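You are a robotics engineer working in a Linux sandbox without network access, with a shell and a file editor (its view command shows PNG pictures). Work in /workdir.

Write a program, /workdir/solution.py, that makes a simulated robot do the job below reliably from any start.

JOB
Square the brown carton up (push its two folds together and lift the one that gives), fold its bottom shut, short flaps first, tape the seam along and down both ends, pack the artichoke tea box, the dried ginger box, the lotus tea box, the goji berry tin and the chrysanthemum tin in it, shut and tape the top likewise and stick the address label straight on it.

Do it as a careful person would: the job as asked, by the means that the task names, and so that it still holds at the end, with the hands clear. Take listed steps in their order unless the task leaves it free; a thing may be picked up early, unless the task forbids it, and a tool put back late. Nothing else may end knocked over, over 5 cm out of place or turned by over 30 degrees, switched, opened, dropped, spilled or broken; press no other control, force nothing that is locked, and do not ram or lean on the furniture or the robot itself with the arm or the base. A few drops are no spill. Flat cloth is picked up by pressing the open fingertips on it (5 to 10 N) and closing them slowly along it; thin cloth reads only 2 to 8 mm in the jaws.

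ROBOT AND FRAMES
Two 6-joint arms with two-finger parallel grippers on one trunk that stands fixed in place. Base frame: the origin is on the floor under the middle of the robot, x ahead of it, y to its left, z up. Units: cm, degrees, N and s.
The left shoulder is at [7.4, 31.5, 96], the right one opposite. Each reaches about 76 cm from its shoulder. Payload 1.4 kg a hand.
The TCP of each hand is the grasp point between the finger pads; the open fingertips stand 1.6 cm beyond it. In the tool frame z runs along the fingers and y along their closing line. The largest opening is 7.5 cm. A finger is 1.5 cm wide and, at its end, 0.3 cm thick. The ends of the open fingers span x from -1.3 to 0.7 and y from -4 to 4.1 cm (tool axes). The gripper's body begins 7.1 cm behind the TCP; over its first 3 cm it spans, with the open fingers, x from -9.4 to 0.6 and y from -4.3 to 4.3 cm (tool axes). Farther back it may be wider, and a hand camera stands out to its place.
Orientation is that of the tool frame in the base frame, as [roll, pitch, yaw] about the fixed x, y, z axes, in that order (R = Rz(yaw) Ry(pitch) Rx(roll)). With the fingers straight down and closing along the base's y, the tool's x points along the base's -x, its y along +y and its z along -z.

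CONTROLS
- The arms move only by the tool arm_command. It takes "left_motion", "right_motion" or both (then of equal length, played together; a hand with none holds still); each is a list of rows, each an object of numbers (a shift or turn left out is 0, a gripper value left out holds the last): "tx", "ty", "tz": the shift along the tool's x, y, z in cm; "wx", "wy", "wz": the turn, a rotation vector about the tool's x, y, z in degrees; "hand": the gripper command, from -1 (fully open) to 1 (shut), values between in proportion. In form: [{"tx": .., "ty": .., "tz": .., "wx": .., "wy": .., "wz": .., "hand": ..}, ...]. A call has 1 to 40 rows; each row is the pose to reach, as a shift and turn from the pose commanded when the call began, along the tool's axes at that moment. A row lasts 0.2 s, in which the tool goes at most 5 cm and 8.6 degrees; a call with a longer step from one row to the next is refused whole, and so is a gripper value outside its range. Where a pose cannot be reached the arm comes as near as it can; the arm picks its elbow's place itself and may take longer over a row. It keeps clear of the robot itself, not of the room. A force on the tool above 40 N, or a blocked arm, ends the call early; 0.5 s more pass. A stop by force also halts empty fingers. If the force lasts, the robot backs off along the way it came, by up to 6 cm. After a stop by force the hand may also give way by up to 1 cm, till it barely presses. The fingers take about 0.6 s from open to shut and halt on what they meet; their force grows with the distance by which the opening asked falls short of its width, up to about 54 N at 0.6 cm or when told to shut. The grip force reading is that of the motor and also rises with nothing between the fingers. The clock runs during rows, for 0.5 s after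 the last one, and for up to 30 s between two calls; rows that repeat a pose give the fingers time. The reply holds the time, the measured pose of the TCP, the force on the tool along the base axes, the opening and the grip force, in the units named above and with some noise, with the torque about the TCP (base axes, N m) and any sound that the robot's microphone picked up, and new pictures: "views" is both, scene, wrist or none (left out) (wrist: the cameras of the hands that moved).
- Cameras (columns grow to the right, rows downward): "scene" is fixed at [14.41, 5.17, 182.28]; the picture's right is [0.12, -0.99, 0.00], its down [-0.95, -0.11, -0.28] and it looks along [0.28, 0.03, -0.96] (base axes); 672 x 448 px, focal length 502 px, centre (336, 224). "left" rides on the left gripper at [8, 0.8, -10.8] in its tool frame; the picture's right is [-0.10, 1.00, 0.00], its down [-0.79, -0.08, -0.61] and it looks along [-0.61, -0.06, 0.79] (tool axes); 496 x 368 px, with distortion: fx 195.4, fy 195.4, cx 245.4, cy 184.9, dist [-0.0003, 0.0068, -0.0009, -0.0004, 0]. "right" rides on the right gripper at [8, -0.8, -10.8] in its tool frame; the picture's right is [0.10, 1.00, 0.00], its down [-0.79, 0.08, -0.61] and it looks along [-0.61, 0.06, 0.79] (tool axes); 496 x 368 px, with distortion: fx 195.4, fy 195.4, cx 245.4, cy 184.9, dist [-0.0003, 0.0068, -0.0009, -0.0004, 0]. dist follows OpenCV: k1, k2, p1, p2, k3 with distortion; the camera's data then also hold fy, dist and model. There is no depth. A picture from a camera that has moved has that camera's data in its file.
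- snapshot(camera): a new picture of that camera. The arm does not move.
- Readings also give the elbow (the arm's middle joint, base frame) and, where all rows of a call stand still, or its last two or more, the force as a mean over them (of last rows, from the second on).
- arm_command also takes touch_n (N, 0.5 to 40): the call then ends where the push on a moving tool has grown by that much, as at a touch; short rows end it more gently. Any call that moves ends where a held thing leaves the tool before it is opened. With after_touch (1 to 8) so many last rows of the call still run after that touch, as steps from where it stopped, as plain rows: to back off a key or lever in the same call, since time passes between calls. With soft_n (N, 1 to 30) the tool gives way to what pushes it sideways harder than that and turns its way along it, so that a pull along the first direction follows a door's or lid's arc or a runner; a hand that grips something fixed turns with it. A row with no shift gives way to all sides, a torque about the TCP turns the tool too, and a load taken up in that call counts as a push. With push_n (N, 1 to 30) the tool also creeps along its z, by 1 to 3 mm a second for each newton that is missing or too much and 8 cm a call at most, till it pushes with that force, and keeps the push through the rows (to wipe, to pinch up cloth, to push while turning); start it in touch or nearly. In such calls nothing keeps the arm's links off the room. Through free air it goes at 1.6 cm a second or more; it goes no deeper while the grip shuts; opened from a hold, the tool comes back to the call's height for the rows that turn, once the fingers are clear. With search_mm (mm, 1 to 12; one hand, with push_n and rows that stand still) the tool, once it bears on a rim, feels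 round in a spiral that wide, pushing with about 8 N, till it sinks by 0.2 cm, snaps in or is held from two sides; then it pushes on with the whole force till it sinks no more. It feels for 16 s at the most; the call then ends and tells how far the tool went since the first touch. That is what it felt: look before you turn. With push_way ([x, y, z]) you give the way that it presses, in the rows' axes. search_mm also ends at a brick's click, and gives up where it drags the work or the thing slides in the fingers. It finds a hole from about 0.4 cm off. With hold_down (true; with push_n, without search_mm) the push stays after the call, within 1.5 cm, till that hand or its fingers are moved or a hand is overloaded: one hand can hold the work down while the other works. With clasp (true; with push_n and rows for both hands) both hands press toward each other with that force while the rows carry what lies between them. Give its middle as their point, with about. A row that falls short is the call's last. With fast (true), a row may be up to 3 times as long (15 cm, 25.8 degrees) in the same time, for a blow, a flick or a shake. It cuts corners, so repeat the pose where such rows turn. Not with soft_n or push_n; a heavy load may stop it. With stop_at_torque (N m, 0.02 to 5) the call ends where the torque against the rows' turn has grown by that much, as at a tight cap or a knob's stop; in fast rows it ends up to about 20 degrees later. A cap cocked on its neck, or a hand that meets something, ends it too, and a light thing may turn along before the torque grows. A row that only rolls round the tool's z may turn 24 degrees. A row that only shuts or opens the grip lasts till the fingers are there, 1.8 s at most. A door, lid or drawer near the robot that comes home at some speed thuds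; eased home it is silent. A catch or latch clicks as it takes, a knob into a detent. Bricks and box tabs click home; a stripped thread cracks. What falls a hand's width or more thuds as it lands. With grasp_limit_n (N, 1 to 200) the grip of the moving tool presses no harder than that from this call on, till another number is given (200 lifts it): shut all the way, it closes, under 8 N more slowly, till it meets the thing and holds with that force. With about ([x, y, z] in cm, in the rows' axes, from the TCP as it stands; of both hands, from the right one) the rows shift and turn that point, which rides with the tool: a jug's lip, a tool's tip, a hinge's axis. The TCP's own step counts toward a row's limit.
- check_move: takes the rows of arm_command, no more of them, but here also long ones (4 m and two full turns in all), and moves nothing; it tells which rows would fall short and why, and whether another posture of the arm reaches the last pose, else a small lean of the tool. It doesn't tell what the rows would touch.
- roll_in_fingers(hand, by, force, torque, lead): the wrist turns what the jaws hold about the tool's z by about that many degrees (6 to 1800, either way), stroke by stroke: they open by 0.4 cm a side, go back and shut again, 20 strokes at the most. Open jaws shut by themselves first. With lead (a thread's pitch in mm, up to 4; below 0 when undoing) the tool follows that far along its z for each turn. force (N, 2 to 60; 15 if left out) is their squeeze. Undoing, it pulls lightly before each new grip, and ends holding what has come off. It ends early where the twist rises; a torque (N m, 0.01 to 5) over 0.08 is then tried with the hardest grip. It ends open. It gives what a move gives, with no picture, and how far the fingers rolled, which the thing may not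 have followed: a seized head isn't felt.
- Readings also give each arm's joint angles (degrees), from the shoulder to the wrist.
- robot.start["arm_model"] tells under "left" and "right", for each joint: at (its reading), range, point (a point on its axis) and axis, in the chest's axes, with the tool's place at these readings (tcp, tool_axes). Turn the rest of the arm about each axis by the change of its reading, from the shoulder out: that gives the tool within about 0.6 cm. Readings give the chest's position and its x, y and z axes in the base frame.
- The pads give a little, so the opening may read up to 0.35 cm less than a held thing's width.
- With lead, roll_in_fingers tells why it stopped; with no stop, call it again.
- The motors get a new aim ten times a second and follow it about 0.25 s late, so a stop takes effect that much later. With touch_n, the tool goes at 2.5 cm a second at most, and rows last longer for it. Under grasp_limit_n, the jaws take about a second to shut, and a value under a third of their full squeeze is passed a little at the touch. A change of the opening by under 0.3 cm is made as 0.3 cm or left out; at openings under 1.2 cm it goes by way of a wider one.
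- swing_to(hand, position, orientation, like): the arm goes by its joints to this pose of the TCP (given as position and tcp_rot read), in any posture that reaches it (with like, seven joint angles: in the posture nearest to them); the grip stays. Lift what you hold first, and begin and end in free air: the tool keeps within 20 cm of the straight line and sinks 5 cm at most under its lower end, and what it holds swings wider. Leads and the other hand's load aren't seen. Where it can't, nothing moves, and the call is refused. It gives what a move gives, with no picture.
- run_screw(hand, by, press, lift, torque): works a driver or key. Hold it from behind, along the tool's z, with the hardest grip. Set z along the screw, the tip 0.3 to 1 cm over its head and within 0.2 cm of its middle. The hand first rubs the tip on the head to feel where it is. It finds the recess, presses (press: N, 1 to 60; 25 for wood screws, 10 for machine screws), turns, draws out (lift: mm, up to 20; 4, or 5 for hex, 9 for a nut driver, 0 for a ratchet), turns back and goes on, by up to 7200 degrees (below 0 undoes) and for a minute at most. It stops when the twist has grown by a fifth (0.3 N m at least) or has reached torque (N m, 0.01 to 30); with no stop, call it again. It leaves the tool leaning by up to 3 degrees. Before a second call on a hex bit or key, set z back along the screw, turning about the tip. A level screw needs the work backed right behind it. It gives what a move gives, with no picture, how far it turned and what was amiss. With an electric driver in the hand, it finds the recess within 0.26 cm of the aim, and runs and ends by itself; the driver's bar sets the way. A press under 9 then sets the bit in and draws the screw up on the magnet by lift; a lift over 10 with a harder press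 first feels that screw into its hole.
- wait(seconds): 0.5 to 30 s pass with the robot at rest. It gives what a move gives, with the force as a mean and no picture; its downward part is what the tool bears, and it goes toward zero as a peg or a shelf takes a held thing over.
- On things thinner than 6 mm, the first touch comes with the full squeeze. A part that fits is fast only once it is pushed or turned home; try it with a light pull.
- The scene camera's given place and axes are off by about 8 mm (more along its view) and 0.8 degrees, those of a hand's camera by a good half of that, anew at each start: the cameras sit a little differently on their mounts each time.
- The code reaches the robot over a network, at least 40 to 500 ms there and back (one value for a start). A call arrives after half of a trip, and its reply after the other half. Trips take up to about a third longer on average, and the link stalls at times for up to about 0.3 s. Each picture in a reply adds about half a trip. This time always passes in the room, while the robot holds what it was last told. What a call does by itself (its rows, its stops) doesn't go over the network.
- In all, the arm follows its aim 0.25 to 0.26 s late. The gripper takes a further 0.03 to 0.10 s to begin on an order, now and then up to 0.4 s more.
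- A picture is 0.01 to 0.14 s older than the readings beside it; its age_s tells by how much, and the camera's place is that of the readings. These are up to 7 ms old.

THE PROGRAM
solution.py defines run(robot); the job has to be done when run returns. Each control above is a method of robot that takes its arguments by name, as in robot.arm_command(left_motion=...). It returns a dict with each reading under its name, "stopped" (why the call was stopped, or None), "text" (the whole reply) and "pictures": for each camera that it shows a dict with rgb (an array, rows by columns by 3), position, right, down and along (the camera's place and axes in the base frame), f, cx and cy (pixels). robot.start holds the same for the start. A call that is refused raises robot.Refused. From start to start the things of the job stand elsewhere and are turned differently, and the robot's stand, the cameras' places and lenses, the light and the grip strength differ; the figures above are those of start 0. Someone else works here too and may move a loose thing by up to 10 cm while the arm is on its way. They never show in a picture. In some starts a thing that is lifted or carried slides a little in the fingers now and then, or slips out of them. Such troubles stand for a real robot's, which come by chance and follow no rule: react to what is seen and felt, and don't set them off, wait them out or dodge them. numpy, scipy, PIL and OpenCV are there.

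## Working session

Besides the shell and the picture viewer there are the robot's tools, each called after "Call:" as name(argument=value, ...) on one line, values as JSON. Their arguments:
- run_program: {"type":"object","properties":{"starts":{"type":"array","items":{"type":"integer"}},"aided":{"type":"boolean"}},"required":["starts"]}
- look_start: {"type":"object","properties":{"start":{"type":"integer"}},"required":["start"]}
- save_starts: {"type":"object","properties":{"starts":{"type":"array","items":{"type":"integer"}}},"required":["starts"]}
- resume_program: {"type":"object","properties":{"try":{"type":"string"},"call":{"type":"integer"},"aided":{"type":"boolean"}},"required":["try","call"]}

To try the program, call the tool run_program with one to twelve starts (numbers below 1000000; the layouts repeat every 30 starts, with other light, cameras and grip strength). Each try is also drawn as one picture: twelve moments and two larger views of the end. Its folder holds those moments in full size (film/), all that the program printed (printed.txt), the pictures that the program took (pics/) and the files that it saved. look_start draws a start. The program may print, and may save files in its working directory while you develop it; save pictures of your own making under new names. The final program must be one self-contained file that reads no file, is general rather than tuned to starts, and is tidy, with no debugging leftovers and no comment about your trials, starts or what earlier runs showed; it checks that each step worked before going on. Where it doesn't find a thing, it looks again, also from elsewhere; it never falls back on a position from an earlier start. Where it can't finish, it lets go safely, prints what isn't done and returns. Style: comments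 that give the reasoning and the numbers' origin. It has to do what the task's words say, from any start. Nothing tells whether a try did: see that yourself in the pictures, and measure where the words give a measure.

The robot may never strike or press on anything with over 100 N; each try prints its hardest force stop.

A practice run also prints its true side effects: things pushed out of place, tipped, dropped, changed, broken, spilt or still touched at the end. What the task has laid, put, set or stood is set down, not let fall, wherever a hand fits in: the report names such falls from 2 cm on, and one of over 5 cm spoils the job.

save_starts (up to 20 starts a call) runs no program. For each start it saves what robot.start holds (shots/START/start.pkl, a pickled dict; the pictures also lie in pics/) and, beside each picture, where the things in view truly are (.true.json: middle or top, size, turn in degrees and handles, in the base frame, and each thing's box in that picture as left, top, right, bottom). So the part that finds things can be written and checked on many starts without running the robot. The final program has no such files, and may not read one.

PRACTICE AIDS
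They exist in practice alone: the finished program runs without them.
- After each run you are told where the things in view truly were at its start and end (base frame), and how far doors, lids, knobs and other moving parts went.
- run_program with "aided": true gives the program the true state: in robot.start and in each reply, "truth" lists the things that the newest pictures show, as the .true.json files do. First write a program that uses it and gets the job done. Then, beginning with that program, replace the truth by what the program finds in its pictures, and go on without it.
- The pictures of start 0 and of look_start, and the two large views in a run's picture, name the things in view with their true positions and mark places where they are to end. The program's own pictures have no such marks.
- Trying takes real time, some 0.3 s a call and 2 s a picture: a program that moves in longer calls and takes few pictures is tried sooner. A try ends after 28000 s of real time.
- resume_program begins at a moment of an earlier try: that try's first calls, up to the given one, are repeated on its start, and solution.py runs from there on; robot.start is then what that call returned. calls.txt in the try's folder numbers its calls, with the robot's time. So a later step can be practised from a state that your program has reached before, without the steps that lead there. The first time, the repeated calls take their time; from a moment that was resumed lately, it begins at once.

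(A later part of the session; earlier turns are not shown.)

```bash
cd /workdir; cat src/e_fit.py
```

```text
# ---------------------------------------------------------------- finding things, and the arms' own errors

CAMERAS = ('scene', *SIDES)
GOODS_COLOURS = dict(zip(GOODS, ('green', 'orange', 'pink', 'red', 'yellow')))
SHAPES = {
    'table': [Part(prism(TABLE_OUTLINE, -2.9, 0), Pose(), 'wood'),  # with the ornament on it and the water cooler beside it
              Part(cuboid(16, 18, 6), Pose([51, -14, 3]), None), Part(cuboid(31, 30, 52), Pose([45, 18, 0]), None)],
    'instruction board': [Part(cuboid(*BOARD), BOARD_LEAN, 'white')],
    'tape gun': [Part(cylinder(3.8, -0.05, 0.05), Pose([-10.55, 5.85, 2.45]), 'red'), Part(cylinder(5.33, -2.4, 2.4), Pose([-10.55, 5.85, 0]), 'orange'),
                 Part(cuboid(12.9, 2, 2.85), Pose([-23, 3.1, 0]), 'red'), Part(cylinder(1.15, -0.05, 0.05), Pose(2.6 * Z), 'dark'),
                 Part(cuboid(6.8, 4.4, 4.8), Pose([-2.1, 0.9, 0]), None)],
    'label feeder': [Part(cuboid(*FEEDER), Pose(), 'dark')],
    'address label': [Part(cuboid(*LABEL), Pose(), 'white')],
    **{name: [Part(cuboid(*BOX) if size is BOX else cylinder(TIN[0] / 2, -2, 2), Pose(), GOODS_COLOURS[name])] for name, size in GOODS.items()}}
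# A box on its end is taken like a lying one, so its axes stay level and as high as they were.
ON_END = {name: [Part(cuboid(*BOX[::-1]), Pose((BOX[0] - BOX[2]) / 2 * Z), GOODS_COLOURS[name])] for name, size in GOODS.items() if size is BOX}
# The pointed end of a finger, from its inner face, and the rest of the hand, which hides what lies behind it.
FINGER = [(1.55, 0.6, -0.55, 0.26), (-0.7, 0.6, -2.25, 0.67), (-3.2, 0.6, -4, 1.64)]  # sections: z, x of the front and the rear, thickness
FINGERS = [(sign, Solid(np.array([corner for z, front, rear, thick in piece for corner in ((front, 0, z), (rear, 0, z), (front, sign * thick, z))])))
           for sign in (1, -1) for piece in zip(FINGER, FINGER[1:])]
STAND = [Part(cuboid(*2 * block.half), block.pose, None) for block in ROBOT] + [Part(cuboid(8, 8, 16), Pose([7.4, y, 97]), None) for y in (31.5, -31.5)]
PALM, FINGER_ROOT = Part(cuboid(10.2, 11.5, 10.8), Pose([-4.3, 0, -11.7]), None), cuboid(10, 3, 3.4)


TINS = [name for name, size in GOODS.items() if size is TIN]
# Each thing's height over the table, and the turns to try in a search.
LOOSE = {'tape gun': (GUN_HALF, np.arange(-180, 180, 8)), 'address label': (LABEL_TOP - TABLE, np.arange(-84, 85, 12)),
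         **{name: (BOARD_TOP - TABLE + 2, np.zeros(1) if name in TINS else np.arange(-90, 90, 15)) for name in GOODS}}
BIG = ('table', 'carton')
SLIDE = vec(0.3, 0.1, 0.3, 0.5, 0.9, 0.5)  # how a thing may sit in the fingers: their pads fix three of its six freedoms


def moved(pose, by):
    """A pose shifted (cm) and turned about its own origin (degrees)."""
    return Pose(pose.p + by[:3], turn(by[3:6]) @ pose.R)


def on_table(shift, yaw, lift=0):
    """A doubt of a thing that stands on something."""
    return vec(shift, shift, lift, 0, 0, yaw)


def carton_doubt(shift, yaw, shear=0.5, flaps=0):
    return np.r_[on_table(shift, yaw), shear, np.broadcast_to(flaps, 4)]


class Eyes:
    """Fits the outlines of known shapes to the pictures. One Kalman filter estimates all at once: the things'
    places, how each camera sits on its mount, and what the joints' readings are off by. A hand's camera
    sees its own fingers, so it ties the true fingertips to the things."""

    def __init__(self, robot, arms, world):
        self.robot, self.arms, self.world = robot, arms, world
        self.casts = {}
        self.mount = {s: arms.read[s].inv() @ View(s, robot.start['pictures'][s]).read for s in SIDES}
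        self.skew = {name: np.zeros(6) for name in CAMERAS}
        self.slots, self.cov = {}, np.zeros((0, 0))
        self.views, self.seen, self.postures, self.left_out = [], {}, {}, set()
        self.doubt('scene', (0.8, 0.8, 1.6, 0.8, 0.8, 0.8))
        for side in SIDES:
            self.doubt(side, (0.4, 0.4, 0.9, 0.5, 0.5, 0.5))
            self.doubt(side + ' arm', (1.5, 1.5, 1.8, 2.2, 2, 1.8))
        # The fingers start wide open, which tells how far away the camera sits.
        self.fit([View(s, robot.start['pictures'][s]) for s in SIDES], (14, 6, 4))

    # ------------------------------------------------------------ what is estimated

    def doubt(self, name, sigma, anew=False):
        """Add to the uncertainty of something, or start it anew."""
        if name not in self.slots:
            self.slots[name] = len(self.cov) + np.arange(len(sigma))
            self.cov = np.pad(self.cov, (0, len(sigma)))
        slot = self.slots[name]
        if anew:
            self.settle(slot)
        self.cov[slot, slot] += np.square(sigma)

    def doubt_arms(self):
        """The joints' errors change with the posture, by up to 0.6 degrees."""
        for side in SIDES:
            posture = np.array(self.arms.reply[side + '_joint angles'])
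            self.doubt(side + ' arm', np.full(6, min(0.6, 0.1 + norm(posture - self.postures.get(side, posture)) / 150)))
            self.postures[side] = posture

    def settle(self, slot):
        self.cov[slot], self.cov[:, slot] = 0, 0

    def nudge(self, name, by):
        if name in CAMERAS:
            self.skew[name] = self.skew[name] + by
        elif name.endswith(' arm'):
            self.arms.fault[name[:-4]] = self.arms.fault[name[:-4]] + by
        elif name == 'carton':  # as any thing, and then its shear and its upper flaps
            carton = self.world.carton
            carton.place = moved(carton.place, by)
            floor, carton.shear = carton.floor, carton.shear + by[6]
            carton.place = floor @ Pose(-WIDE / 2 * cos(carton.shear) * Y)
            for wall, angle in zip(OUT, by[7:]):
                carton.flaps['upper', wall] += angle * (carton.flaps['upper', wall] != 90)  # a shut one stays shut
        elif name in self.world.holder:
            self.world.places[name] = moved(Pose(), by) @ self.world.places[name]
        elif name in self.world.places:
            self.world.places[name] = moved(self.world.places[name], by)

    def parts(self, name):
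        world = self.world
        if name == 'carton':
            plates = world.carton.as_seen() if world.carton else {}
            return [Part(cuboid(*2 * plate.half), plate.pose, 'card', name) for key, plate in plates.items() if key not in self.left_out]
        if name in SIDES:
            place, half = self.arms.pose(name), self.arms.width(name) / 2
            shapes = [Part(solid, Pose(sign * half * Y), 'finger') for sign, solid in FINGERS] + [PALM]
            shapes += [Part(FINGER_ROOT, Pose([-4.3, sign * (half + 1.5), -4.8]), None) for sign in (1, -1)]
        else:
            place, shapes = self.place(name), (ON_END if name in self.world.on_end else SHAPES)[name]
        return [Part(part.solid, place @ part.pose, part.material, name) for part in shapes]

    def camera(self, view):
        nominal = view.read if view.name == 'scene' else self.arms.pose(view.name) @ self.mount[view.name]
        return nominal @ moved(Pose(), self.skew[view.name])

    def everything(self, view):
        """Only a hand's own camera is near enough to make out its fingers."""
        return [part for name in ['carton', *self.world.places] + [view.name] * (view.name in SIDES) for part in self.parts(name)]

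    # ------------------------------------------------------------ fitting

    def take(self, *cameras):
        arms, self.views = self.arms, []
        for name in cameras:
            reply = self.robot.snapshot(camera=name)
            trace(self.arms, 'snapshot', reply); dump(pic=name, n=DEV['n'], tag='', expect=expected(self.world))  #D
            view = View(name, reply['pictures'][name])
            if name in SIDES:  # the arm may have crept since its last reading
                arms.read[name] = view.read @ self.mount[name].inv()
            if name not in self.casts:
                self.casts[name] = view.colour_cast()
            view.cast = self.casts[name]
            self.hide_arms(view)
            self.views.append(view)
        return self.views

    def hide_arms(self, view, *also):
        arms, camera = self.arms, self.camera(view)
        balls = np.vstack([arms.chain[s].body(arms.chain[s].solve([arms.pose(s)]), hand_balls(arms.width(s)))[0] for s in SIDES if s != view.name])
        view.hide(camera, balls, STAND + [part for name in (*SIDES, *also) for part in self.parts(name)])

    def rates(self, view):
        """How fast each part moves past the camera with each number of the filter, as a twist about the base's origin."""
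        def frames(name):
            owners = {name, name[:-4], *(held for held, side in self.world.holder.items() if name == side + ' arm')}
            return [self.camera(view)] + [part.pose for owner in present if owner in owners for part in self.parts(owner)], owners

        parts = self.everything(view)
        present, rates = list(dict.fromkeys(part.owner for part in parts)), np.zeros((len(parts), 6, len(self.cov)))
        for name, slot in self.slots.items():
            before, owners = frames(name)
            for k in np.flatnonzero(self.cov[slot, slot]):
                step = 0.01 * np.eye(len(slot))[k]
                self.nudge(name, step)
                after, _ = frames(name)
                self.nudge(name, -step)
                spins = np.array([b.R @ a.R.T for a, b in zip(before, after)])[:, [2, 0, 1], [1, 2, 0]]
                twists = np.c_[[b.p - a.p for a, b in zip(before, after)] - np.cross(spins, [a.p for a in before]), spins] / 0.01
                rates[[part.owner in owners for part in parts], :, slot[k]] = twists[1:]
                rates[:, :, slot[k]] -= twists[0]
        return rates

    def measure(self, view, rates, reach):
        """For each point of the outlines: how it moves with the filter's numbers, the edges near it, and how much it counts."""
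        self.hide_arms(view)
        parts = self.everything(view)
        outline = Outline(view, self.camera(view), parts)
        lever = np.c_[outline.outward, np.cross(outline.points, outline.outward)] * outline.scale[:, None]
        noise = np.hypot(0.7, 0.1 * outline.scale)  # pixels: the picture's, and a millimetre of the shapes'
        worth = 1 / (2 + np.bincount(outline.part)[outline.part] / 12)  # the points of one part err alike
        owners = np.array([part.owner for part in parts])[outline.part]
        return (np.einsum('ni,nij->nj', lever, rates[outline.part]), *outline.match(view, reach), noise, worth, owners, outline.inner)

    def nudge_all(self, step):
        for name, slot in self.slots.items():
            self.nudge(name, step[slot])

    def fit(self, views, reaches=(26, 9, 4), start=0):
        """Each point takes the edge that suits best, first loosely and then ever more strictly."""
        total = np.zeros(len(self.cov)) + start
        self.nudge_all(total)
        rates = [self.rates(view) for view in views]
        for reach in reaches:
            slopes, offsets, strengths, noise, worth, owners, inner = map(
                np.concatenate, zip(*[self.measure(view, rate, reach) for view, rate in zip(views, rates)]))
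            spread = np.minimum(((slopes @ self.cov) * slopes).sum(1), (reach / 2.2) ** 2)
            step = np.zeros(len(total))
            for loose in (1, 1, 0.6, 0.35, 0.2, 0.1, 0.05, 0, 0):
                variance = noise ** 2 + loose * spread
                chances = strengths * np.exp(-(offsets - (slopes @ step)[:, None]) ** 2 / (3 * variance[:, None]))
                shares = chances / (0.12 + chances.sum(1, keepdims=True)) * (worth / variance)[:, None]
                gain = np.linalg.solve(np.eye(len(total)) + self.cov @ (slopes.T * shares.sum(1) @ slopes), self.cov)
                step = gain @ (slopes.T @ ((shares * offsets).sum(1) + shares.sum(1) * (slopes @ total))) - total
            total += step
            self.nudge_all(step)
        self.cov = (gain + gain.T) / 2
        found, counts = np.minimum(chances.max(1) / 0.35, 1), np.where(inner, 0.3, 1)
        self.seen = {name: (found @ (counts * (owners == name)), counts[owners == name].sum()) for name in set(owners)}

    def fit_all(self, views, reach=26):
        """The scene camera goes first: it errs least, and brings the hands' cameras within reach of the right edges."""
        self.fit([view for view in views if view.name == 'scene'] or views, (reach, 5))
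        self.fit(views, (max(reach, 14), 8, 4))

    def best_of(self, ways, enough):
        """Try each way to fit from the present state, until one is good enough, and keep the one with the most evidence."""
        before, results = self.save(), []
        for way in ways:
            self.restore(before)
            way()
            results.append((self.evidence(), len(results), self.save()))
            self.restore(max(results)[2])
            if enough():
                return

    def align(self, view):
        """A camera that is not yet set right may catch the wrong edges, so start from several guesses within the doubt."""
        starts = [0, *self.arms.dice.multivariate_normal(np.zeros(len(self.cov)), self.cov, 8, check_valid='ignore')]
        self.best_of([functools.partial(self.fit, [view], start=start) for start in starts], lambda: self.quality(*BIG) > 0.72)

    def quality(self, *names):
        """The share of things' outlines that the last fit found, marked down where little of them is in view."""
        found, points = np.sum([self.seen.get(name, (0, 0)) for name in names], axis=0)
        return found / (points + 4)

    def evidence(self):
        """An outline in the right place is found to about 0.72 of its length, and one in a wrong place to about 0.38."""
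        return sum(found - 0.55 * points for found, points in self.seen.values())

    def search(self, views, name, shifts, changes):
        """Move a thing to where its material lies within its outline and not beyond. Tries each change at each shift."""
        anchor, best = self.parts(name)[0].pose.p, (-np.inf, None)
        for change in changes:
            self.nudge(name, change)
            parts = self.parts(name)
            ways = shifts + (anchor - parts[0].pose.p) * (name != 'carton' and name not in self.world.holder)
            scores = np.zeros(len(ways))
            for view in views:
                camera = self.camera(view)
                outline = Outline(view, camera, parts, everywhere=True)
                outer = np.flatnonzero(~outline.inner)
                stride = len(outer) // 50 + 1
                outer = outer[::stride]
                for material in set(outline.material[outer]):
                    pick = outer[outline.material[outer] == material]
                    within, beyond = (view.project(camera, ways[:, None] + outline.points[pick] + gap * outline.outward[pick]) for gap in (-0.8, 0.8))
                    clear = view.inside(within) & view.inside(beyond) & view.free(within) & view.free(beyond)
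                    scores += stride * ((sample(view.map(material), within) ** 2 - sample(view.map(material), beyond) ** 2 - 0.2) * clear).sum(1)
            self.nudge(name, -change)
            if scores.max() > best[0]:
                best = scores.max(), change + np.pad(ways[scores.argmax()], (0, len(change) - 3))
        self.nudge(name, best[1])

    def search_carton(self, views, span_x, span_y):
        self.search(views, 'carton', grid(span_x, span_y), turns(range(-48, 49, 6), 11))
        self.search(views, 'carton', grid(1.5, 1.5, 0.5), turns((-4, -2, 0, 2, 4), 11))

    def sweep(self, views, name, angles, within=200):
        """Search the table for a thing, wherever its material shows and no other thing accounts for that."""
        part = self.parts(name)[0]
        others = [other for other in self.everything(views[0]) if other.owner not in (name, 'label feeder', 'carton') and other.material != 'wood']
        points = self.world.places['table'] @ (grid(32, 54) + [30, -52, part.pose.p[2] - TABLE])
        shows = np.zeros(len(points), bool)
        for view in views:
            self.hide_arms(view, *['tape gun'] * (name in GOODS))  # its tape and its handle have the colours of two goods
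            camera = self.camera(view)
            pixels = view.project(camera, points)
            like = sample(view.map(part.material), pixels.reshape(65, -1, 2))
            shows |= ((cv2.dilate(like, np.ones((3, 3))).ravel() > 0.7) & view.inside(pixels) & view.free(pixels)
                      & np.isinf(entries(others, camera.p, points).min(1)))
        for block in self.world.room(without=(name, 'label feeder')):
            shows &= block.gap(np.c_[points, np.full(len(points), 2)][:, None]) > (0 if part.material == 'orange' else -4)
        shifts = points[shows] - part.pose.p
        self.search(views, name, np.vstack([0 * X, shifts[np.linalg.norm(shifts, axis=1) < within]]), turns(angles))
        self.search(views, name, grid(1.5, 1.5, 0.5), turns((-6, -3, 0, 3, 6)))

    def save(self):
        return copy.deepcopy((self.world.carton, self.world.places, self.world.on_end, self.skew, self.arms.fault, self.slots, self.cov, self.seen))

    def restore(self, state):
        self.world.carton, self.world.places, self.world.on_end, self.skew, self.arms.fault, self.slots, self.cov, self.seen = copy.deepcopy(state)

    # ------------------------------------------------------------ looking

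    def find_big(self):
        """The table and the carton, which sets the cameras right. The scene camera may stand far off or low, so any may lead."""
        views, before = self.take(*CAMERAS), self.save()
        self.best_of([functools.partial(self.find_big_by, view, views) for view in views], lambda: min(map(self.quality, BIG)) > 0.72)
        found = min(map(self.quality, BIG)) > 0.58  # all else is built on them, so more is asked of them
        DEV['failed'] = self.save()  #D
        if not found:
            self.restore(before)
        return found

    def find_big_by(self, leader, views):
        world = self.world
        world.places['table'] = spot(28, 50, 0)
        self.doubt('table', on_table(6, 1.5), anew=True)
        self.search([leader], 'table', grid(16, 16), turns((0,)))
        self.find_board([leader])
        world.carton = Carton(world.places['table'] @ Pose([16, -52, 0]))
        self.doubt('carton', carton_doubt(4.5, 5), anew=True)
        self.search_carton([leader], 16, 32)
        self.fit([leader])
        for view in views[::-1]:
            if view is not leader:
                self.align(view)
        self.find_board(views)
        self.fit(views, (8, 4))

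    def find_board(self, views):
        """It is as white as the wall, and shows little more than its foot."""
        self.world.places['instruction board'] = self.world.places['table'] @ Pose([38, -52, 0])
        self.doubt('instruction board', on_table(2, 4), anew=True)
        self.search(views, 'instruction board', grid(6, 12), turns(range(-16, 17, 4)))

    def find_small(self, names):
        """Gives the names of those not found."""
        views = self.take(*CAMERAS)
        self.doubt_arms()
        self.fit(views, (14, 8, 4))
        for name in names:
            self.world.places[name] = self.world.places['table'] @ Pose([25, -52, LOOSE[name][0]])
            self.find(views, name)
        self.fit(views, (12, 6, 4))
        return [name for name in names if not self.sure(name)]

    def find(self, views, name, within=200):
        place = self.world.places[name]
        self.doubt(name, on_table(1.2, 8 * (name not in TINS)), anew=True)
        self.sweep(views, name, LOOSE[name][1] - (wrap(yaw_of(self.world.places[name]), 180) if name == 'address label' else 0), within)
        if name in GOODS and within < 200 and place.gap(self.world.places[name])[0] > 3:  # it may be off the cutting board now
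            self.doubt(name, on_table(0, 0, 0.4))
        if name == 'address label' and abs(self.world.places[name].p[2] - LABEL_TOP) < 1:
            self.world.places['label feeder'] = self.world.places[name] @ FEEDER_PLACE
            self.doubt('label feeder', on_table(1.2, 5), anew=True)

    def sure(self, name):
        """Well matched, and by edges that fix its turn (the gun's round roll alone does not)."""
        yaw = self.slots[name][5]
        return self.quality(name) > (0.5 if name == 'carton' else 0.42) and self.cov[yaw, yaw] < (5 if name in GOODS else 2) ** 2

    def place(self, name):
        place, holder = self.world.places[name], self.world.holder.get(name)
        return self.arms.pose(holder) @ place if holder else place

    def look(self, name, views, enough, searches, guesses=()):
        """Fit everything from where it is believed to be, first to the nearest edges and then to farther ones too, and
        again after each guess. Unless the thing then matches well enough, also after each search. Keep the best."""
        self.doubt_arms()
        before, results = self.save(), []
        for change, reach in [(None, 6), (None, 26)] + [(change, 14) for change in (*guesses, *searches)]:
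            if change in searches and self.quality(name) > enough:
                break
            self.restore(before)
            if change:
                change(views)
            self.fit_all(views, reach)
            handicap = 0.035 * self.seen.get(name, (0, 0))[1] * bool(change)  # things mostly stay where they are
            results.append((self.evidence() - handicap, len(results), self.save()))
            self.restore(max(results)[2])
        DEV['second'] = '%d/%d' % (max(results)[1], len(results))  #D

    def accept(self, name, before):
        """A fit that failed would mislead the next one."""
        if not self.sure(name):
            DEV['second'] += ' NO q%.2f %s ' % (self.quality(name), off_truth(self.world.carton) if name == 'carton' else '')  #D
            self.restore(before)
            self.seen = {}
        return self.sure(name)

    def look_at(self, name, *cameras, within=15):
        """Someone may have moved it by 10 cm, and a box that has fallen may lie or stand."""
        def search(tipped, views):
            self.world.on_end ^= tipped
            self.find(views, name, within)

        self.doubt(name, on_table(0.7, 5 * (name not in TINS)))
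        before = self.save()
        ways = [set()] + [{name}] * (name in self.world.fallen and name in ON_END)
        self.look(name, self.take(*cameras), 0.86, [functools.partial(search, tipped) for tipped in ways])
        return self.accept(name, before)

    def look_at_held(self, name, was):
        """In the last pictures. Too little of it shows for a free fit, so that is only for a thing that has clearly slid."""
        views = [view for view in self.views if view.name in ('scene', self.world.holder[name])]
        slides = np.array([(x, 0, z, 0, angle, 0) for x in range(-3, 4) for z in (-1, 0, 1) for angle in range(-24, 25, 8)], float)
        self.world.places[name] = was
        for sigma in (SLIDE, 2.5 * SLIDE):
            self.doubt(name, sigma, anew=True)
            before = self.save()
            self.look(name, views, 0.5, [lambda views: self.search(views, name, np.zeros((1, 3)), slides)])
            if was.gap(self.world.places[name])[1] < 2:
                break
        return self.accept(name, before)

    def look_at_carton(self, others=(), scan=(), within=11):
        """others: the other states that it may be in. scan: the flaps that may stand at any angle."""
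        def suppose(state, views, search=False):
            self.world.carton = state.copy()
            self.doubt('carton', carton_doubt(1, 4, 0.5 if state.shut else 3, 4), anew=True)
            if search:
                self.search_carton(views, within, within)

        carton, guesses, before, views = self.world.carton.copy(), [], self.save(), self.take(*CAMERAS)
        if scan:
            sprung = carton.copy()
            sprung.set_flaps(SPRUNG, *[wall for wall in ('near', 'far') if wall in scan and carton.flaps['upper', wall] > 72])
            guesses = [functools.partial(self.scan_flaps, scan)] + [functools.partial(suppose, sprung)] * (sprung.flaps != carton.flaps)
        suppose(carton, views)
        self.look('carton', views, 0.62, [functools.partial(suppose, state, search=True) for state in (carton, *others)], guesses)
        best = self.world.carton.copy()
        if self.quality('carton') < 0.62 or best.place.gap(carton.place)[0] > 3:  # it has parallel edges some 2 cm apart, and the fit may have caught the wrong ones
            suppose(best, views)
            self.look('carton', views, 0.68, [functools.partial(suppose, best.copy(place=best.place @ Pose(2.2 * out))) for out in OUT.values()])
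        self.settle(self.slots['carton'][7:])  # the hands will move the flaps
        return self.accept('carton', before)

    def scan_flaps(self, walls, views):
        """Fit the carton without these flaps, and then try each at every angle."""
        def score(wall, angle):
            flaps['upper', wall], total = angle, 0
            for view in views:
                outline = Outline(view, self.camera(view), self.parts('carton'))
                offsets, strengths = outline.match(view, 6)
                total += (np.minimum((strengths * np.exp(-(offsets / 3.5) ** 2)).max(1) / 0.35, 1) - 0.5) @ np.where(outline.inner, 0.3, 1)
            return total

        self.world.carton.set_flaps(0, *walls)
        self.left_out = {('upper', wall) for wall in walls}
        self.fit_all(views, 14)
        flaps = self.world.carton.flaps
        for wall in walls:
            self.left_out.discard(('upper', wall))
            flaps['upper', wall] = max(range(-14, 91, 8), key=functools.partial(score, wall))
        self.settle(self.slots['carton'][7:])
        self.doubt('carton', carton_doubt(0.3, 1, 0, 4))

    def values(self, image_of, points, normal):
        """A row for each of the last pictures: its values at points on a surface, or NaN where it does not show them well."""
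        rows = []
        for view in self.views:
            camera = self.camera(view)
            pixels, rays = view.project(camera, points), camera.p - points
            shown = (view.inside(pixels) & view.free(pixels) & (rays @ normal > 0.25 * np.linalg.norm(rays, axis=1))
                     & (entries(self.everything(view), camera.p, points + 0.3 * normal).min(1) > 1))
            rows.append(np.where(shown, sample(image_of(view), pixels[None])[0], np.nan))
        return np.array(rows)

    def shows(self, material, points, normal):
        return np.fmax.reduce(self.values(lambda view: view.map(material), points, normal))

    def tint(self, points, aside, normal):
        """How much redder points are than the card on either side of them."""
        here, *beside = (self.values(lambda view: view.chroma[..., 0], points + k * aside, normal) for k in (0, 1, -1))
        return np.fmax.reduce(here - (np.fmin(*beside) + np.fmax(*beside)) / 2)


def grid(span_x, span_y, step=1.0):
    return np.array([(x, y, 0) for x in np.arange(-span_x, span_x + 0.01, step) for y in np.arange(-span_y, span_y + 0.01, step)])


def turns(angles, size=6):
    return np.outer(angles, np.eye(size)[5])
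```

```bash
cd /workdir; sed -n 1,330p src/g_job.py
```

```text
# ---------------------------------------------------------------- the job

def mirrored(x, y, z, yaw, pitch):
    return dict(left=Pose([x, y, z], tool(-yaw, pitch)), right=Pose([x, -y, z], tool(yaw, pitch)))


REST, OVERVIEW = mirrored(27, 36, 102, 35, 25), mirrored(30, 24, 107, 15, 22)
LOOKOUTS = [REST, mirrored(27, 47, 99, 35, 15), mirrored(38, 26, 103, 10, 28)]
SHUT = dict(left=0, right=0)
ATTEMPTS = 5
MISHAPS = (Trouble, ValueError, IndexError)  # the last two come of a picture in which there is nothing to fit


class Job:
    """Each step starts from what was last seen, so that it can be taken up again after a mishap."""

    def __init__(self, robot):
        self.world = World()
        self.arms = Arms(robot, self.world.obstacles)
        self.eyes = Eyes(robot, self.arms, self.world)
        self.homes = {}  # where each thing was picked up
        self.packed, self.label_grip, self.site = [], None, None
        self.maybe = []  # the other states that the carton may be in if a step goes wrong
        self.flaps_held = self.taped = False
        self.bad_strips = 0

    @property
    def carton(self):
        return self.world.carton

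    def steps(self):
        return [('finding the things', self.survey),
                ('squaring the carton', self.square),
                ('standing it bottom up', self.stand_bottom_up),
                ('folding the bottom shut', self.fold_shut),
                ('taping the bottom', self.tape),
                ('laying it on its side', self.lay_down),
                ('standing it upright', self.stand_upright),
                *[('packing', self.pack_next)] * len(GOODS),
                ('folding the top shut', self.fold_shut),
                ('taping the top', self.tape),
                ('sticking the label on', self.stick_label),
                ('smoothing the label', self.smooth_label)]

    def attempt(self, step):
        for tries in range(ATTEMPTS):
            try:
                if tries:
                    self.let_go(keep=['address label'])  # it would cling to the fingers
                    self.take_stock()
                step()
                self.maybe = []
                return
            except MISHAPS:
                import sys, traceback; trouble = sys.exc_info()[1]; isinstance(trouble, Trouble) or note(traceback.format_exc()[-900:])  #D
                note('TROUBLE', trouble); film(self, always=True)  #D
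                if tries == ATTEMPTS - 1:
                    raise

    # ------------------------------------------------------------ looking

    def survey(self):
        """The big things show best from high up, and the small ones from farther back."""
        before, missing = self.eyes.save(), BIG
        for poses in (OVERVIEW, *LOOKOUTS):
            self.arms.travel(SHUT, **poses)
            if self.eyes.find_big():
                missing = LOOSE
                break
            note('missing', missing)  #D
        for poses in LOOKOUTS * (missing is LOOSE):
            self.arms.travel(SHUT, **poses)
            missing = self.eyes.find_small(missing)
            note('missing', missing)  #D
            if not missing:
                for name in ('carton', *LOOSE): show_look(self, name)  #D
                return
        self.eyes.restore(before)
        raise Trouble('cannot find the ' + ', '.join(missing))

    def take_stock(self):
        if self.carton:
            for poses in LOOKOUTS:
                self.arms.travel(SHUT, **poses)
                found = self.eyes.look_at_carton(others=self.maybe, scan=() if self.carton.lying or self.taped else OUT, within=18)
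                show_look(self, 'carton')  #D
                if found:
                    return
            raise Trouble('cannot find the carton')

    def see(self, **doubts):
        found = self.eyes.look_at_carton(**doubts)
        show_look(self, 'carton')  #D
        if not found:
            raise Trouble('the carton is not as expected')

    def approach(self, opening=None, scan=(), **goals):
        """Go to poses near the carton and look at it from there."""
        place = self.carton.place
        self.arms.travel(opening, **goals)
        self.see(scan=scan)
        far, round_ = place.gap(self.carton.place)
        if far > 3 or round_ > 12:
            raise Trouble('the carton has moved')

    def reach_for(self, name, side, opening, choose_way):
        """Bring the open fingers round a thing, again if it has been moved meanwhile.
        The way there, in the thing's axes, starts where the hand looks at it and ends in the grip. Gives the grip."""
        arms = self.arms
        for _ in range(5):
            *lead, grip = choose_way()
            try:
                arms.travel({side: opening}, **{side: self.world.places[name] @ lead[0]})
            except Trouble:  # perhaps it is not there at all
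                self.seek(name)
                raise
            if self.shift_of(name, side, grip) < 2:
                place = self.world.places[name]
                arms.try_move(**{side: [place @ pose for pose in (*lead[1:], grip)]}, speed=7, rest=1)
                show(self, 'round', name)  #D
                # Between the fingers it may hardly show; then the grip will tell.
                if arms.tip(side)[2] < (place @ grip @ TIP)[2] + 1.5 and not self.shift_of(name, side, grip) > 1.5:
                    return grip
                arms.try_move(**{side: [place @ pose for pose in lead[::-1]]}, speed=10)
            self.seek(name)
        raise Trouble('the %s does not stay in place' % name)

    def shift_of(self, name, side, grip):
        """How far a thing is from where it was last seen, with 6 degrees as 1 cm; NaN if it does not show."""
        before = self.world.places[name]
        found = self.eyes.look_at(name, 'scene', side)
        show_look(self, name)  #D
        far, round_ = (before @ grip).gap(self.world.places[name] @ grip)
        return max(far, round_ / 6) if found else math.nan

    def seek(self, name):
        """A good may also have fallen into the carton."""
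        for poses in LOOKOUTS + [dict(left=self.carton.rim @ packing(slot, OVER_FLAPS)) for slot in SLOTS['box'][:2] if name in GOODS]:
            self.arms.travel(**poses)
            found = self.eyes.look_at(name, *CAMERAS, within=100)
            show_look(self, name)  #D
            if found and self.in_carton(name):
                raise Trouble('the %s has fallen into the carton' % name)
            if found:
                return
        raise Trouble('cannot find the ' + name)

    def viewpoint(self, side, point, normal):
        """A comfortable pose from which a hand's camera looks squarely at a point, past its fingers."""
        arms, mount = self.arms, self.eyes.mount[side]
        poses, merits = [], []
        for _ in range(500):
            way = unit(normal + 0.5 * Z + arms.dice.normal(0, 0.4, 3))
            eye = point + arms.dice.uniform(17, 28) * way
            R = tool(heading(point - eye) + arms.dice.uniform(-45, 45), arms.dice.uniform(0, 55), arms.dice.uniform(-15, 15))
            pose = Pose(eye - R @ mount.p, R)
            across, down, ahead = (pose @ mount).inv() @ point
            if abs(across) < 0.9 * ahead and -0.65 * ahead < down < 0.5 * abs(across) - 0.2 * ahead:
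                poses.append(pose)
                merits.append(2.5 * way @ normal - pose.gap(arms.goal[side])[0] / 150)
        eases = arms.ease(side, poses, self.world.obstacles(), hand_balls(arms.width(side)))
        return poses[int(np.argmax(np.minimum(eases, 2.5) + merits))]

    # ------------------------------------------------------------ holding and letting go

    def hold(self, name, side, grip, balls):
        place, home = self.world.places[name], self.homes.get(name)
        if not home or home.gap(place)[0] > 3 and name not in self.world.fallen:  # where someone else has put it, it belongs
            self.homes[name] = place
        self.world.places[name], self.world.holder[name] = grip.inv(), side
        self.eyes.doubt(name, SLIDE, anew=True)
        self.arms.held[side] = np.c_[grip.inv() @ balls[:, :3], balls[:, 3]]

    def release(self, name, place):
        side = self.world.holder.pop(name)
        self.world.places[name] = place
        self.eyes.doubt(name, on_table(1, 8 * (name not in TINS)), anew=True)
        self.arms.load[side], self.arms.held[side] = None, np.zeros((0, 4))

    def still_holds(self, name):
        if self.arms.width(self.world.holder[name]) < GRIPPED[name] - 1:
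            self.release(name, self.homes[name])
            self.world.fallen.add(name)
        return name in self.world.holder

    def check_held(self, name):
        if not self.still_holds(name):
            raise Trouble('the %s has slipped out' % name)

    def put_back(self, name):
        arms, side = self.arms, self.world.holder[name]
        home = self.homes[name] @ self.world.places[name].inv()
        arms.travel(**{side: home + 8 * Z})
        arms.try_move(**{side: [home + 2.5 * Z, home]}, speed=7)
        self.release(name, self.homes[name])
        arms.try_move(**{side: home}, speed=4)
        arms.grip(side, min(GRIPPED[name] + 2.6, 7.5), grasp_limit_n=200)
        arms.try_move(**{side: home + 9 * Z}, speed=12)
        self.eyes.look_at(name, 'scene', side)
        show_look(self, name)  #D

    def draw_back(self, side):
        """Out of touch: along the fingers and up, as far as there is room for that."""
        arms, pose = self.arms, self.arms.pose(side)
        if min(block.gap(arms.balls(side, pose)[0, 4:]) for block in self.world.obstacles()) < 2:
            backs = (0,) if side in self.world.holder.values() else (3.5, 0)
            ways = [[pose @ Pose(-back * Z) + rise * Z for rise in (0.5, up)] for up in (6, 3) for back in backs]
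            eases = arms.ease(side, [way[-1] for way in ways], self.world.room(), arms.hand(side))
            arms.try_move(**{side: ways[int(np.argmax(np.minimum(eases, 0.5)))]}, speed=8)

    def let_go(self, keep=()):
        """Draw both hands back from whatever they touch, and put back what they hold."""
        arms, holder = self.arms, self.world.holder
        self.flaps_held = False
        if self.carton and not self.taped:  # folded flaps spring back by two fifths, and the long ones hold the short ones down
            pinned = self.flap('near') > 36
            for wall in OUT:
                rest = SPRUNG if wall in ('near', 'far') else 90 if pinned else 66
                self.carton.set_flaps(min(self.flap(wall), rest), wall)
        held = [name for name in sorted(set(holder) - set(keep)) if self.still_holds(name)]
        for side in SIDES:
            if side not in holder.values() and 0.1 < arms.width(side) < 1:
                arms.try_move(**{side: arms.pose(side)}, opening={side: 2}, rest=2)
            self.draw_back(side)
        for name in held:
            self.put_back(name)
        arms.travel(SHUT, **REST)

    def give_up(self):
        for _ in range(3):
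            with contextlib.suppress(*MISHAPS):
                return self.let_go()

    # ------------------------------------------------------------ where to work

    def ease(self, hands, shapes=(), hold=(), without=()):
        """How comfortable each of some plans is, in cm: the least gap between the room and the hands'
        poses, the carton's shapes or (on the table) the points in hold. hands: (side, balls, poses of each plan)."""
        blocks = self.world.room(without)
        eases = [self.arms.ease(side, [p for plan in plans for p in plan], blocks, balls).reshape(len(plans), -1).min(1)
                 for side, balls, plans in hands]
        if len(shapes):
            eases += [block.gap(np.array(shapes)) for block in blocks]
        if len(hold):
            eases.append(self.world.from_edge(np.array(hold)).min(1))
        return np.min(eases, axis=0)

    def best_place(self, ease, guess, spread=(3, 3, 5), pull=0.03):
        """A random search, ever finer, for a place that is comfortable (3 cm is plenty) and near the guess."""
        guess = best = vec(*guess.p[:2], yaw_of(guess))
        for scale, count in ((2, 100), (1, 40), (0.6, 30), (0.35, 30), (0.2, 20)):
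            tries = np.vstack([best, best + self.arms.dice.normal(0, scale, (count, 3)) * spread])
            eases = np.minimum(ease([spot(*t) for t in tries]), 3)
            pick = np.argmax(eases - pull * np.linalg.norm((tries - guess) * [1, 1, 0.4], axis=1))
            best = tries[pick]
        note('place', f1(best), 'ease %.1f' % eases[pick])  #D
        return spot(*best), eases[pick]

    def ease_at(self, places, hands, shape, hold=(), without=()):
        """The same for work whose poses, shape and footing are given in the axes of its place."""
        return self.ease([(side, balls, [[place @ p for p in poses] for place in places]) for side, balls, poses in hands],
                         [np.c_[place @ shape[:, :3], shape[:, 3]] for place in places],
                         [place @ np.array(hold) for place in places] if len(hold) else (), without)

    # ------------------------------------------------------------ squaring

    def ease_to_square(self, floors):
        return np.max([self.ease_to_push(floors, pitch) for pitch in (12, 26)], axis=0)

    def ease_to_push(self, floors, pitch):
        right = [at_right_fold(RIGHT_FOLD - Y * (shear == FLAT), shear, pitch=pitch) for shear in (FLAT, 20, 45, 90)]
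        hands = [('left', hand_balls(0), [at_left_fold(LEFT_FOLD + Y)]), ('right', hand_balls(SPACER), right)]
        shape = Carton(Pose(-WIDE / 2 * Y)).points()
        return self.ease_at(floors, hands, shape, [LEFT_FOLD - 2 * X, RIGHT_FOLD - 2 * X])

    def ease_to_overbend(self, floors):
        edge = Pose((HIGH / 2 + FLAP) * X)
        hands = [('left', hand_balls(0), [at_left_fold(LEFT_FOLD + Y)]),
                 ('right', hand_balls(SPACER), [at_right_fold(RIGHT_FOLD, shear) for shear in (90, 135)]),
                 ('right', hand_balls(5), [edge @ lifting(0, 0, along, 30, HIGH + FLAP) for along in (4.3, 10.5)])]
        shape = np.vstack([Carton(Pose(-WIDE / 2 * cos(shear) * Y), shear=shear).points() for shear in (90, 135)])
        return self.ease_at(floors, hands, shape, [LEFT_FOLD - 4 * X, -LEFT_FOLD - 4 * X])

    def square(self):
        for force in (17, 22, 27):
            if self.carton.shear < 8:
                self.drag_into_place()
            if abs(self.carton.shear - 90) > 12:
                self.push_folds(force)
            if abs(self.carton.shear - 90) < 12:
                return
        raise Trouble('the carton does not stay square')

    def drag_into_place(self):
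        """The hands need room beside both folds."""
        arms = self.arms
        goal, best = self.best_place(self.ease_to_square, self.carton.floor.toward(spot(41, -1, 0), 0.5))
        for _ in range(4):
            floor = self.carton.floor
            if self.ease_to_square([floor])[0] > min(0.6 * best, best - 0.3, 1.5):
                return
            self.approach(SHUT, **{s: dragging(floor, s, 7) for s in SIDES})
            floor = self.carton.floor
            way = self.drag_way(floor, goal)
            arms.try_move(**{s: [dragging(floor, s, 2), dragging(floor, s, -0.6)] for s in SIDES}, speed=10)
            pressed = {s: [dragging(floor, s).pushing(-4.5 * Z)] for s in SIDES}
            for place in way:
                for s in SIDES:
                    pose = dragging(place, s)
                    slide = pose.p - pressed[s][-1].p
                    pressed[s].append(pose.pushing(2.4 * slide / max(norm(slide), 0.3) - 4.5 * Z))
            arms.try_move(**pressed, speed=8, spin=15)
            arms.move(**{s: [Pose(arms.pose(s).p, arms.goal[s].R) + up * Z for up in (0, 7)] for s in SIDES})
            self.carton.place = goal @ Pose(-WIDE / 2 * Y)
            self.see()

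    def drag_way(self, start, goal):
        """Straight, or round a corner if the flat carton would brush something."""
        shape, ways = Carton(Pose(-WIDE / 2 * Y)).points(), []
        for along_x, along_y, turned in ((0.5, 0.5, 0.5), (1, 0, 0), (1, 0, 1), (0, 1, 0), (0, 1, 1), (0, 0, 1)):
            via = Pose(start.p + (goal.p - start.p) * [along_x, along_y, 0], start.toward(goal, turned).R)
            ways.append([start.toward(via, 0.5), via, via.toward(goal, 0.5), goal])
        eases = [min(self.ease_at(way, [], shape).min(), 1.5) for way in ways]
        return ways[int(np.argmax(eases))]

    def push_folds(self, force):
        """Push the folds together and lift the right one; then bend the walls past square, as they spring back."""
        arms, floor, start = self.arms, self.carton.floor, self.carton.shear if self.carton.shear > 8 else FLAT
```

```bash
cd /workdir; cat tmp/fake.py; cat tmp/sv3.py; cat tmp/x.py; cat src/z_dev.py; cat src/z_run.py
```

```text
"""offline stand-in: python tmp/fake.py STARTS [-v]: kinematics + clearance only"""
import sys,pickle,json,os,glob,importlib.util,numpy as np,re
d='/workdir/tmp/fk/%d'%os.getpid(); os.makedirs(d,exist_ok=True); os.chdir(d)
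sp=importlib.util.spec_from_file_location('sol','/workdir/solution.py'); S=importlib.util.module_from_spec(sp); sp.loader.exec_module(S)
from scipy.spatial.transform import Rotation
S.STIFFNESS=S.STIFFNESS*1e4
class Refused(Exception): pass
def truth(n):
    L=lambda k:{t['name']:t for f in sorted(glob.glob('/workdir/shots/%d/pics/000_*.true.json'%k)) for t in json.load(open(f))['things']}
    T,N=L(n),L(29); sh=np.round((np.array(T['lotus tea box']['centre'])-N['lotus tea box']['centre'])/5)*5 if n not in(2,24) else np.array([-5*(n==2),0,0])
    for k in('red tape gun','brown carton',*S.GOODS):
        if k not in T: T[k]=dict(N[k],centre=(N[k]['centre']+sh).tolist())
    T['back wall']=dict(name='back wall',now=178)
    return [t for k,t in T.items() if not k.startswith('brown carton ')]
class FakeEyes:
    def __init__(s,robot,arms,world):
        s.arms,s.world,s.seen=arms,world,{}; s.T={t['name']:t for t in robot.start['truth']}
        s.mount={h:arms.read[h].inv()@S.View(h,robot.start['pictures'][h]).read for h in S.SIDES}
    def survey(s):
        S.DEV['T']=dict(s.T); w=s.world; P=w.places
        for k in S.LOOSE: P[k]=S.thing_truth(k)
        P['address label']=S.Pose(P['address label'].p,S.turn(S.wrap(S.yaw_of(P['address label']),180)*S.Z)); P['label feeder']=P['address label']@S.FEEDER_PLACE
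        P['table']=S.spot(*(np.round((P['tape gun'].p[:2]-[34.4,14.9])/5)*5+[29.9,47.5]),0); P['instruction board']=P['table']@S.Pose([37.8,-55.1,0])
        w.carton=S.carton_truth(S.Carton(S.spot(42,-6,0))); S.DEV['T']={}; return []
    def look_at_carton(s,*a,**k): s.arms.robot.t+=2; return True
    look_at=look_at_held=look_at_carton
    def doubt(s,*a,**k): pass
    save=restore=doubt
    place=S.Eyes.place
    def shows(s,m,p,n): return np.ones(len(p))
    def tint(s,p,a,n): return np.ones(len(p))
    def sure(s,n): return True
    def take(s,*a): pass
S.Eyes=FakeEyes; S.show_look=S.film=lambda *a:None; S.pack_state=lambda j:None; S.ATTEMPTS=1
class Fake:
    Refused=Refused; FAKE=1
    def __init__(s,n):
        s.start=pickle.load(open('/workdir/shots/%d/start.pkl'%n,'rb')); s.start['truth']=truth(n)
        s.K={h:S.Chain(s.start,h) for h in S.SIDES}; s.T={h:s.K[h].pose(np.array(s.start[h+'_joint angles'])[S.JOINTS]) for h in S.SIDES}; s.w={h:7.5 for h in S.SIDES}; s.t=0
        s.T={h:S.Pose(s.start[h+'_position'],Rotation.from_euler('xyz',s.start[h+'_tcp_rot'],degrees=True).as_matrix()) for h in S.SIDES}
    def reply(s,text='',stopped=None):
        r=dict(s.start,text=text,stopped=stopped,clock=s.t); r.pop('truth')
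        for h in S.SIDES:
            T=s.T[h]; r[h+'_position']=T.p.tolist(); r[h+'_tcp_rot']=Rotation.from_matrix(T.R).as_euler('xyz',degrees=True).tolist(); r[h+'_joint angles']=np.insert(s.K[h].solve([T])[0],2,0).tolist(); r[h+'_width']=s.w[h]
        return r
    def snapshot(s,camera): s.t+=.2; return s.reply()
    def wait(s,seconds): s.t+=seconds; return s.reply()
    def swing_to(s,**k): return s.reply()
    def arm_command(s,left_motion=None,right_motion=None,**kw):
        M={h:m for h,m in(('left',left_motion),('right',right_motion)) if m}; n=len(next(iter(M.values()))); W={}; B={}; w=s.job.world
        f=sys._getframe(); names=[]
        while f: names.append((f.f_code.co_name,f.f_lineno,f.f_locals)); f=f.f_back
        top=[x for x in names if x[2].get('self') is s.job][0]; travel=any(x[0]=='travel' for x in names)
        for h in S.SIDES:
            P=[s.T[h]@S.Pose([r['tx'],r['ty'],r['tz']],S.turn([r['wx'],r['wy'],r['wz']])) for r in M[h]] if h in M else [s.T[h]]*n
            for a,b in zip([s.T[h]]+P,P):
                dd,an=a.gap(b)
                if dd>5 or an>8.6: raise Refused('long row %s %.1f %.1f'%(h,dd,an))
            s.T[h]=P[-1]
            if h in M and 'hand' in M[h][-1]:
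                s.w[h]=(1-M[h][-1]['hand'])*3.75
                if s.w[h]==0 and not travel: s.w[h]={'stand_up':.3,'pinch':.3,'take_gun':2.2,'grasp':S.GRIPPED.get(top[2].get('name')),'take_label':.02}.get(top[0],0)
            Q=s.K[h].solve(P); B[h]=s.K[h].body(Q,np.vstack([S.hand_balls(s.w[h]),s.job.arms.held[h]]))
            if h not in M: continue
            m=np.minimum(Q-s.K[h].low,s.K[h].high-Q).min(0); W['%s j%d'%(h[0],m.argmin()+1)]=(m.min(),4)
            near=[] if travel else {'put_in':[top[2].get('name')],'put_back':[top[2].get('name')],'take_gun':['tape gun'],'reach_for':[top[2].get('name'),'label feeder'],'take_label':['address label','label feeder'],'stick_label':['address label'],'smooth_label':['address label']}.get(top[0],[])
            for b in w.room(without=near): W['%s %s'%(h[0],'x'.join('%.0f'%v for v in b.half*2))]=min(W.get('%s %s'%(h[0],'x'.join('%.0f'%v for v in b.half*2)),(99,0)),(b.gap(B[h][:,4:]).min(),.5))
            if w.carton:
                W[h[0]+' table']=(w.table().gap(B[h][:,4:]).min(),1 if travel else -1.6)
                if travel: W[h[0]+' carton']=(min(b.gap(B[h][:,4:]).min() for b in w.carton.plates().values()),1)
        W['arms']=(S.gap_between(B['left'],B['right']).min(),3)
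        s.t+=.2*n+.8; bad=' '.join('%s=%.1f'%(k,v) for k,(v,lim) in W.items() if v<lim)
        return s.reply('CLEAR %s:%d%s '%(top[0],top[1],'T'*travel)+bad if bad else '')
if __name__=='__main__':
    for n in eval('[%s]'%sys.argv[1]) if ':' not in sys.argv[1] else range(*map(int,sys.argv[1].split(':'))):
        f=Fake(n); S._LOG.seek(0); S._LOG.truncate(); S.DEV.update(n=0,T={})
        try: S.run(f)
        finally:
            L=open('log.txt').read().split('\n'); worst={}
            if '-v' in sys.argv: print('\n'.join(l for l in L if re.search('CLEAR|place|==|route|grasp|TROUBLE|clear',l)))
            for a in L:
                m=re.search(r'CLEAR (\w+):\d+(T?) (.*)',a)
                for k,v in re.findall(r'([a-z]+ ?[\w]*)=(-?[\d.]+)',m[3]) if m else []: key=m[1][:11]+m[2]+':'+k.replace(' ','.'); worst[key]=min(worst.get(key,99),float(v))
            print(n,'t%.0f'%f.t,'E',*[l.split('ease ')[1] for l in L if l.startswith('place')],'G',*[l.split('ease ')[1] for l in L if l.startswith('grasp')],*['%s=%.1f'%k for k in worst.items()],flush=True)
"""python3 tmp/sv3.py 'GLOB' BIG SMALL [v]: lookout indices"""
import sys
A=sys.argv[1:]; sys.argv=sys.argv[:1]
exec(open('/workdir/tmp/sv2.py').read())
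exec(os.environ.get('SET',''),vars(S))
BD={13:(38.4,-55,0),25:(36.5,-55.4,2.2),28:(38.5,-55,0),2:(38.5,-55,0),3:(38.4,-55,0),7:(37.2,-55.6,5.3),12:(38.4,-55,0),16:(38.5,-55,0),22:(38.5,-55,0),6:(37.1,-55.6,-.8),18:(36.5,-54.2,-2.8)}
def at(job,run,i):
    Eyes.__init__,init=(lambda s,*a:None),Eyes.__init__
    j=surveyed2(run,i); Eyes.__init__=init
    job.eyes.robot=j.arms.robot; job.arms.reply=j.arms.reply; job.arms.read=j.arms.read
def line(job,run):
    e=job.eyes; d=job.carton.place.gap(carton_truth(job.carton).place); P=job.world.places; b=P['table'].inv()@P['instruction board']; k=int(run.split('start')[1])%30
    bd=vec(*b.p[:2],yaw_of(b))-BD[k] if k in BD else vec(*b.p[:2],yaw_of(b))-(37.8,-55.5,0)
    return '%.2f %.2f d%.1f/%.0f b%.1f/%.0f'%(e.quality('table'),e.quality('carton'),*d,norm(bd[:2]),bd[2])
for run in [os.path.basename(f) for g in A[0].split() for f in sorted(glob.glob('/workdir/runs/'+g))]:
    o=run[-8:].replace('start','').ljust(5)
    try: job=surveyed2(run,int(A[1][0]))
    except IndexError: continue
    t0=time.process_time(); e=job.eyes
    for i in map(int,A[1]):
        at(job,run,i); ok=e.find_big()
        if ok: break
        s=e.save(); e.restore(DEV['failed']); o+=' | BIG '+line(job,run); e.restore(s)
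    if ok:
        o+=' | '+line(job,run); m=LOOSE
        for i in map(int,A[2]):
            at(job,run,i); m=e.find_small(m); o+=' | '+line(job,run)+' '+','.join(n[:4] for n in m)
            if not m: break
        o+=' '+' '.join(errors(job))
        if A[3:]: overlay(job,'/workdir/tmp/a.png')
    print(o,'%.0fs'%(time.process_time()-t0),flush=True)
LIMIT=1300


def pack_state(job):
    a, w, e = job.arms, job.world, job.eyes
    def plain(v):
        if isinstance(v, Pose): return ('Pose', v.p, v.R, v.push)
        if isinstance(v, Carton): return ('Carton', {k: plain(x) for k, x in vars(v).items()})
        if isinstance(v, dict): return {k: plain(x) for k, x in v.items()}
        if isinstance(v, list): return [plain(x) for x in v]
        return v
    d = dict(T=DEV['T'], model={k: DEV['start'][k] for k in ('arm_model', 'chest position')},
             arms={k: getattr(a, k) for k in ('aim', 'goal', 'fault', 'adrift', 'load', 'held', 'read', 'reply')}, world=vars(w),
             eyes={k: getattr(e, k) for k in ('casts', 'mount', 'skew', 'slots', 'cov', 'postures')},
             job={k: v for k, v in vars(job).items() if k not in ('arms', 'world', 'eyes')})
    d['arms']['reply'] = {k: v for k, v in a.reply.items() if k not in ('pictures', 'truth')}
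    return dict(n=DEV['n'], blob=base64.b64encode(zlib.compress(pickle.dumps(plain(d)))).decode())
def open_state(s):
    def rich(v):
        if isinstance(v, tuple) and v and isinstance(v[0], str) and v[0] == 'Pose': p = Pose(v[1], v[2]); p.push = v[3]; return p
        if isinstance(v, tuple) and v and isinstance(v[0], str) and v[0] == 'Carton': c = Carton(None); vars(c).update(rich(v[1])); return c
        if isinstance(v, dict): return {k: rich(x) for k, x in v.items()}
        if isinstance(v, list): return [rich(x) for x in v]
        return v
    return dict(rich(pickle.loads(zlib.decompress(base64.b64decode(s['blob'])))), n=s['n'])
class Resumed:
    def __init__(s, robot, d): s._r = robot; s.start = dict(d['arms']['reply'], **d['model'])
    def __getattr__(s, k): return getattr(s._r, k)
def resumed_job(robot, d):
    robot = Resumed(robot, d); init = Eyes.__init__
    Eyes.__init__ = lambda s, robot, arms, world: vars(s).update(robot=robot, arms=arms, world=world, views=[], seen={}, left_out=set())
    job = Job(robot); Eyes.__init__ = init
    for k in ('arms', 'world', 'eyes'): vars(getattr(job, k)).update(d[k])
    vars(job).update(d['job']); DEV.update(n=d['n'], T=d['T'], start=robot.start)
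    return job
def run(robot):
    R = min(RESUME, key=lambda r: abs(r['clock'] - robot.start['clock']) + norm(vec(*r['right']) - robot.start['right_position'])) if robot.start['clock'] > 1 else None
    if R: job = resumed_job(robot, open_state(R['state'])); note('resumed', R['run'], 'clock %.1f, was %.1f' % (robot.start['clock'], R['clock']))
    else: DEV['start'] = robot.start; job = Job(robot)
    if fake(robot): robot.job = job
    t0 = time.process_time()
    try:
        for k, (name, step) in enumerate(job.steps()):
            if R and k < R['step']: continue
            if k >= globals().get('STOP', 99): break
            job.arms.wait(0.5); r = job.arms.reply
            dump(step=k, name=name, clock=r['clock'], right=r['right_position'], state=pack_state(job))
            note('== %d %s: call %d, clock %.0f, cpu %.1f' % (k, name, DEV['n'], r['clock'], time.process_time() - t0)); job.attempt(step)
        job.arms.wait(0.5); r = job.arms.reply
        dump(step=k if k >= globals().get('STOP', 99) else k + 1, name='end', clock=r['clock'], right=r['right_position'], state=pack_state(job))
        note('== end: call %d, clock %.0f, cpu %.1f' % (DEV['n'], job.arms.reply['clock'], time.process_time() - t0), 'rest %.1f' % DEV.get('rest', 0))
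    except Trouble as e:
        note('GAVE UP', e, 'clock %.0f' % job.arms.reply['clock'])
        if fake(robot): raise
        job.give_up()
    except Exception:
        import traceback; note(traceback.format_exc()[-1500:])
        if fake(robot): raise


def run(robot):
    job = Job(robot)
    steps = job.steps()
    for done, (_, step) in enumerate(steps):
        try:
            job.attempt(step)
        except MISHAPS as trouble:
            job.give_up()
            print('Stopped, as %s. Not done: %s.' % (trouble, ', '.join(dict.fromkeys(name for name, _ in steps[done:]))))
            return
    print('The carton is packed, taped and labelled.')
```

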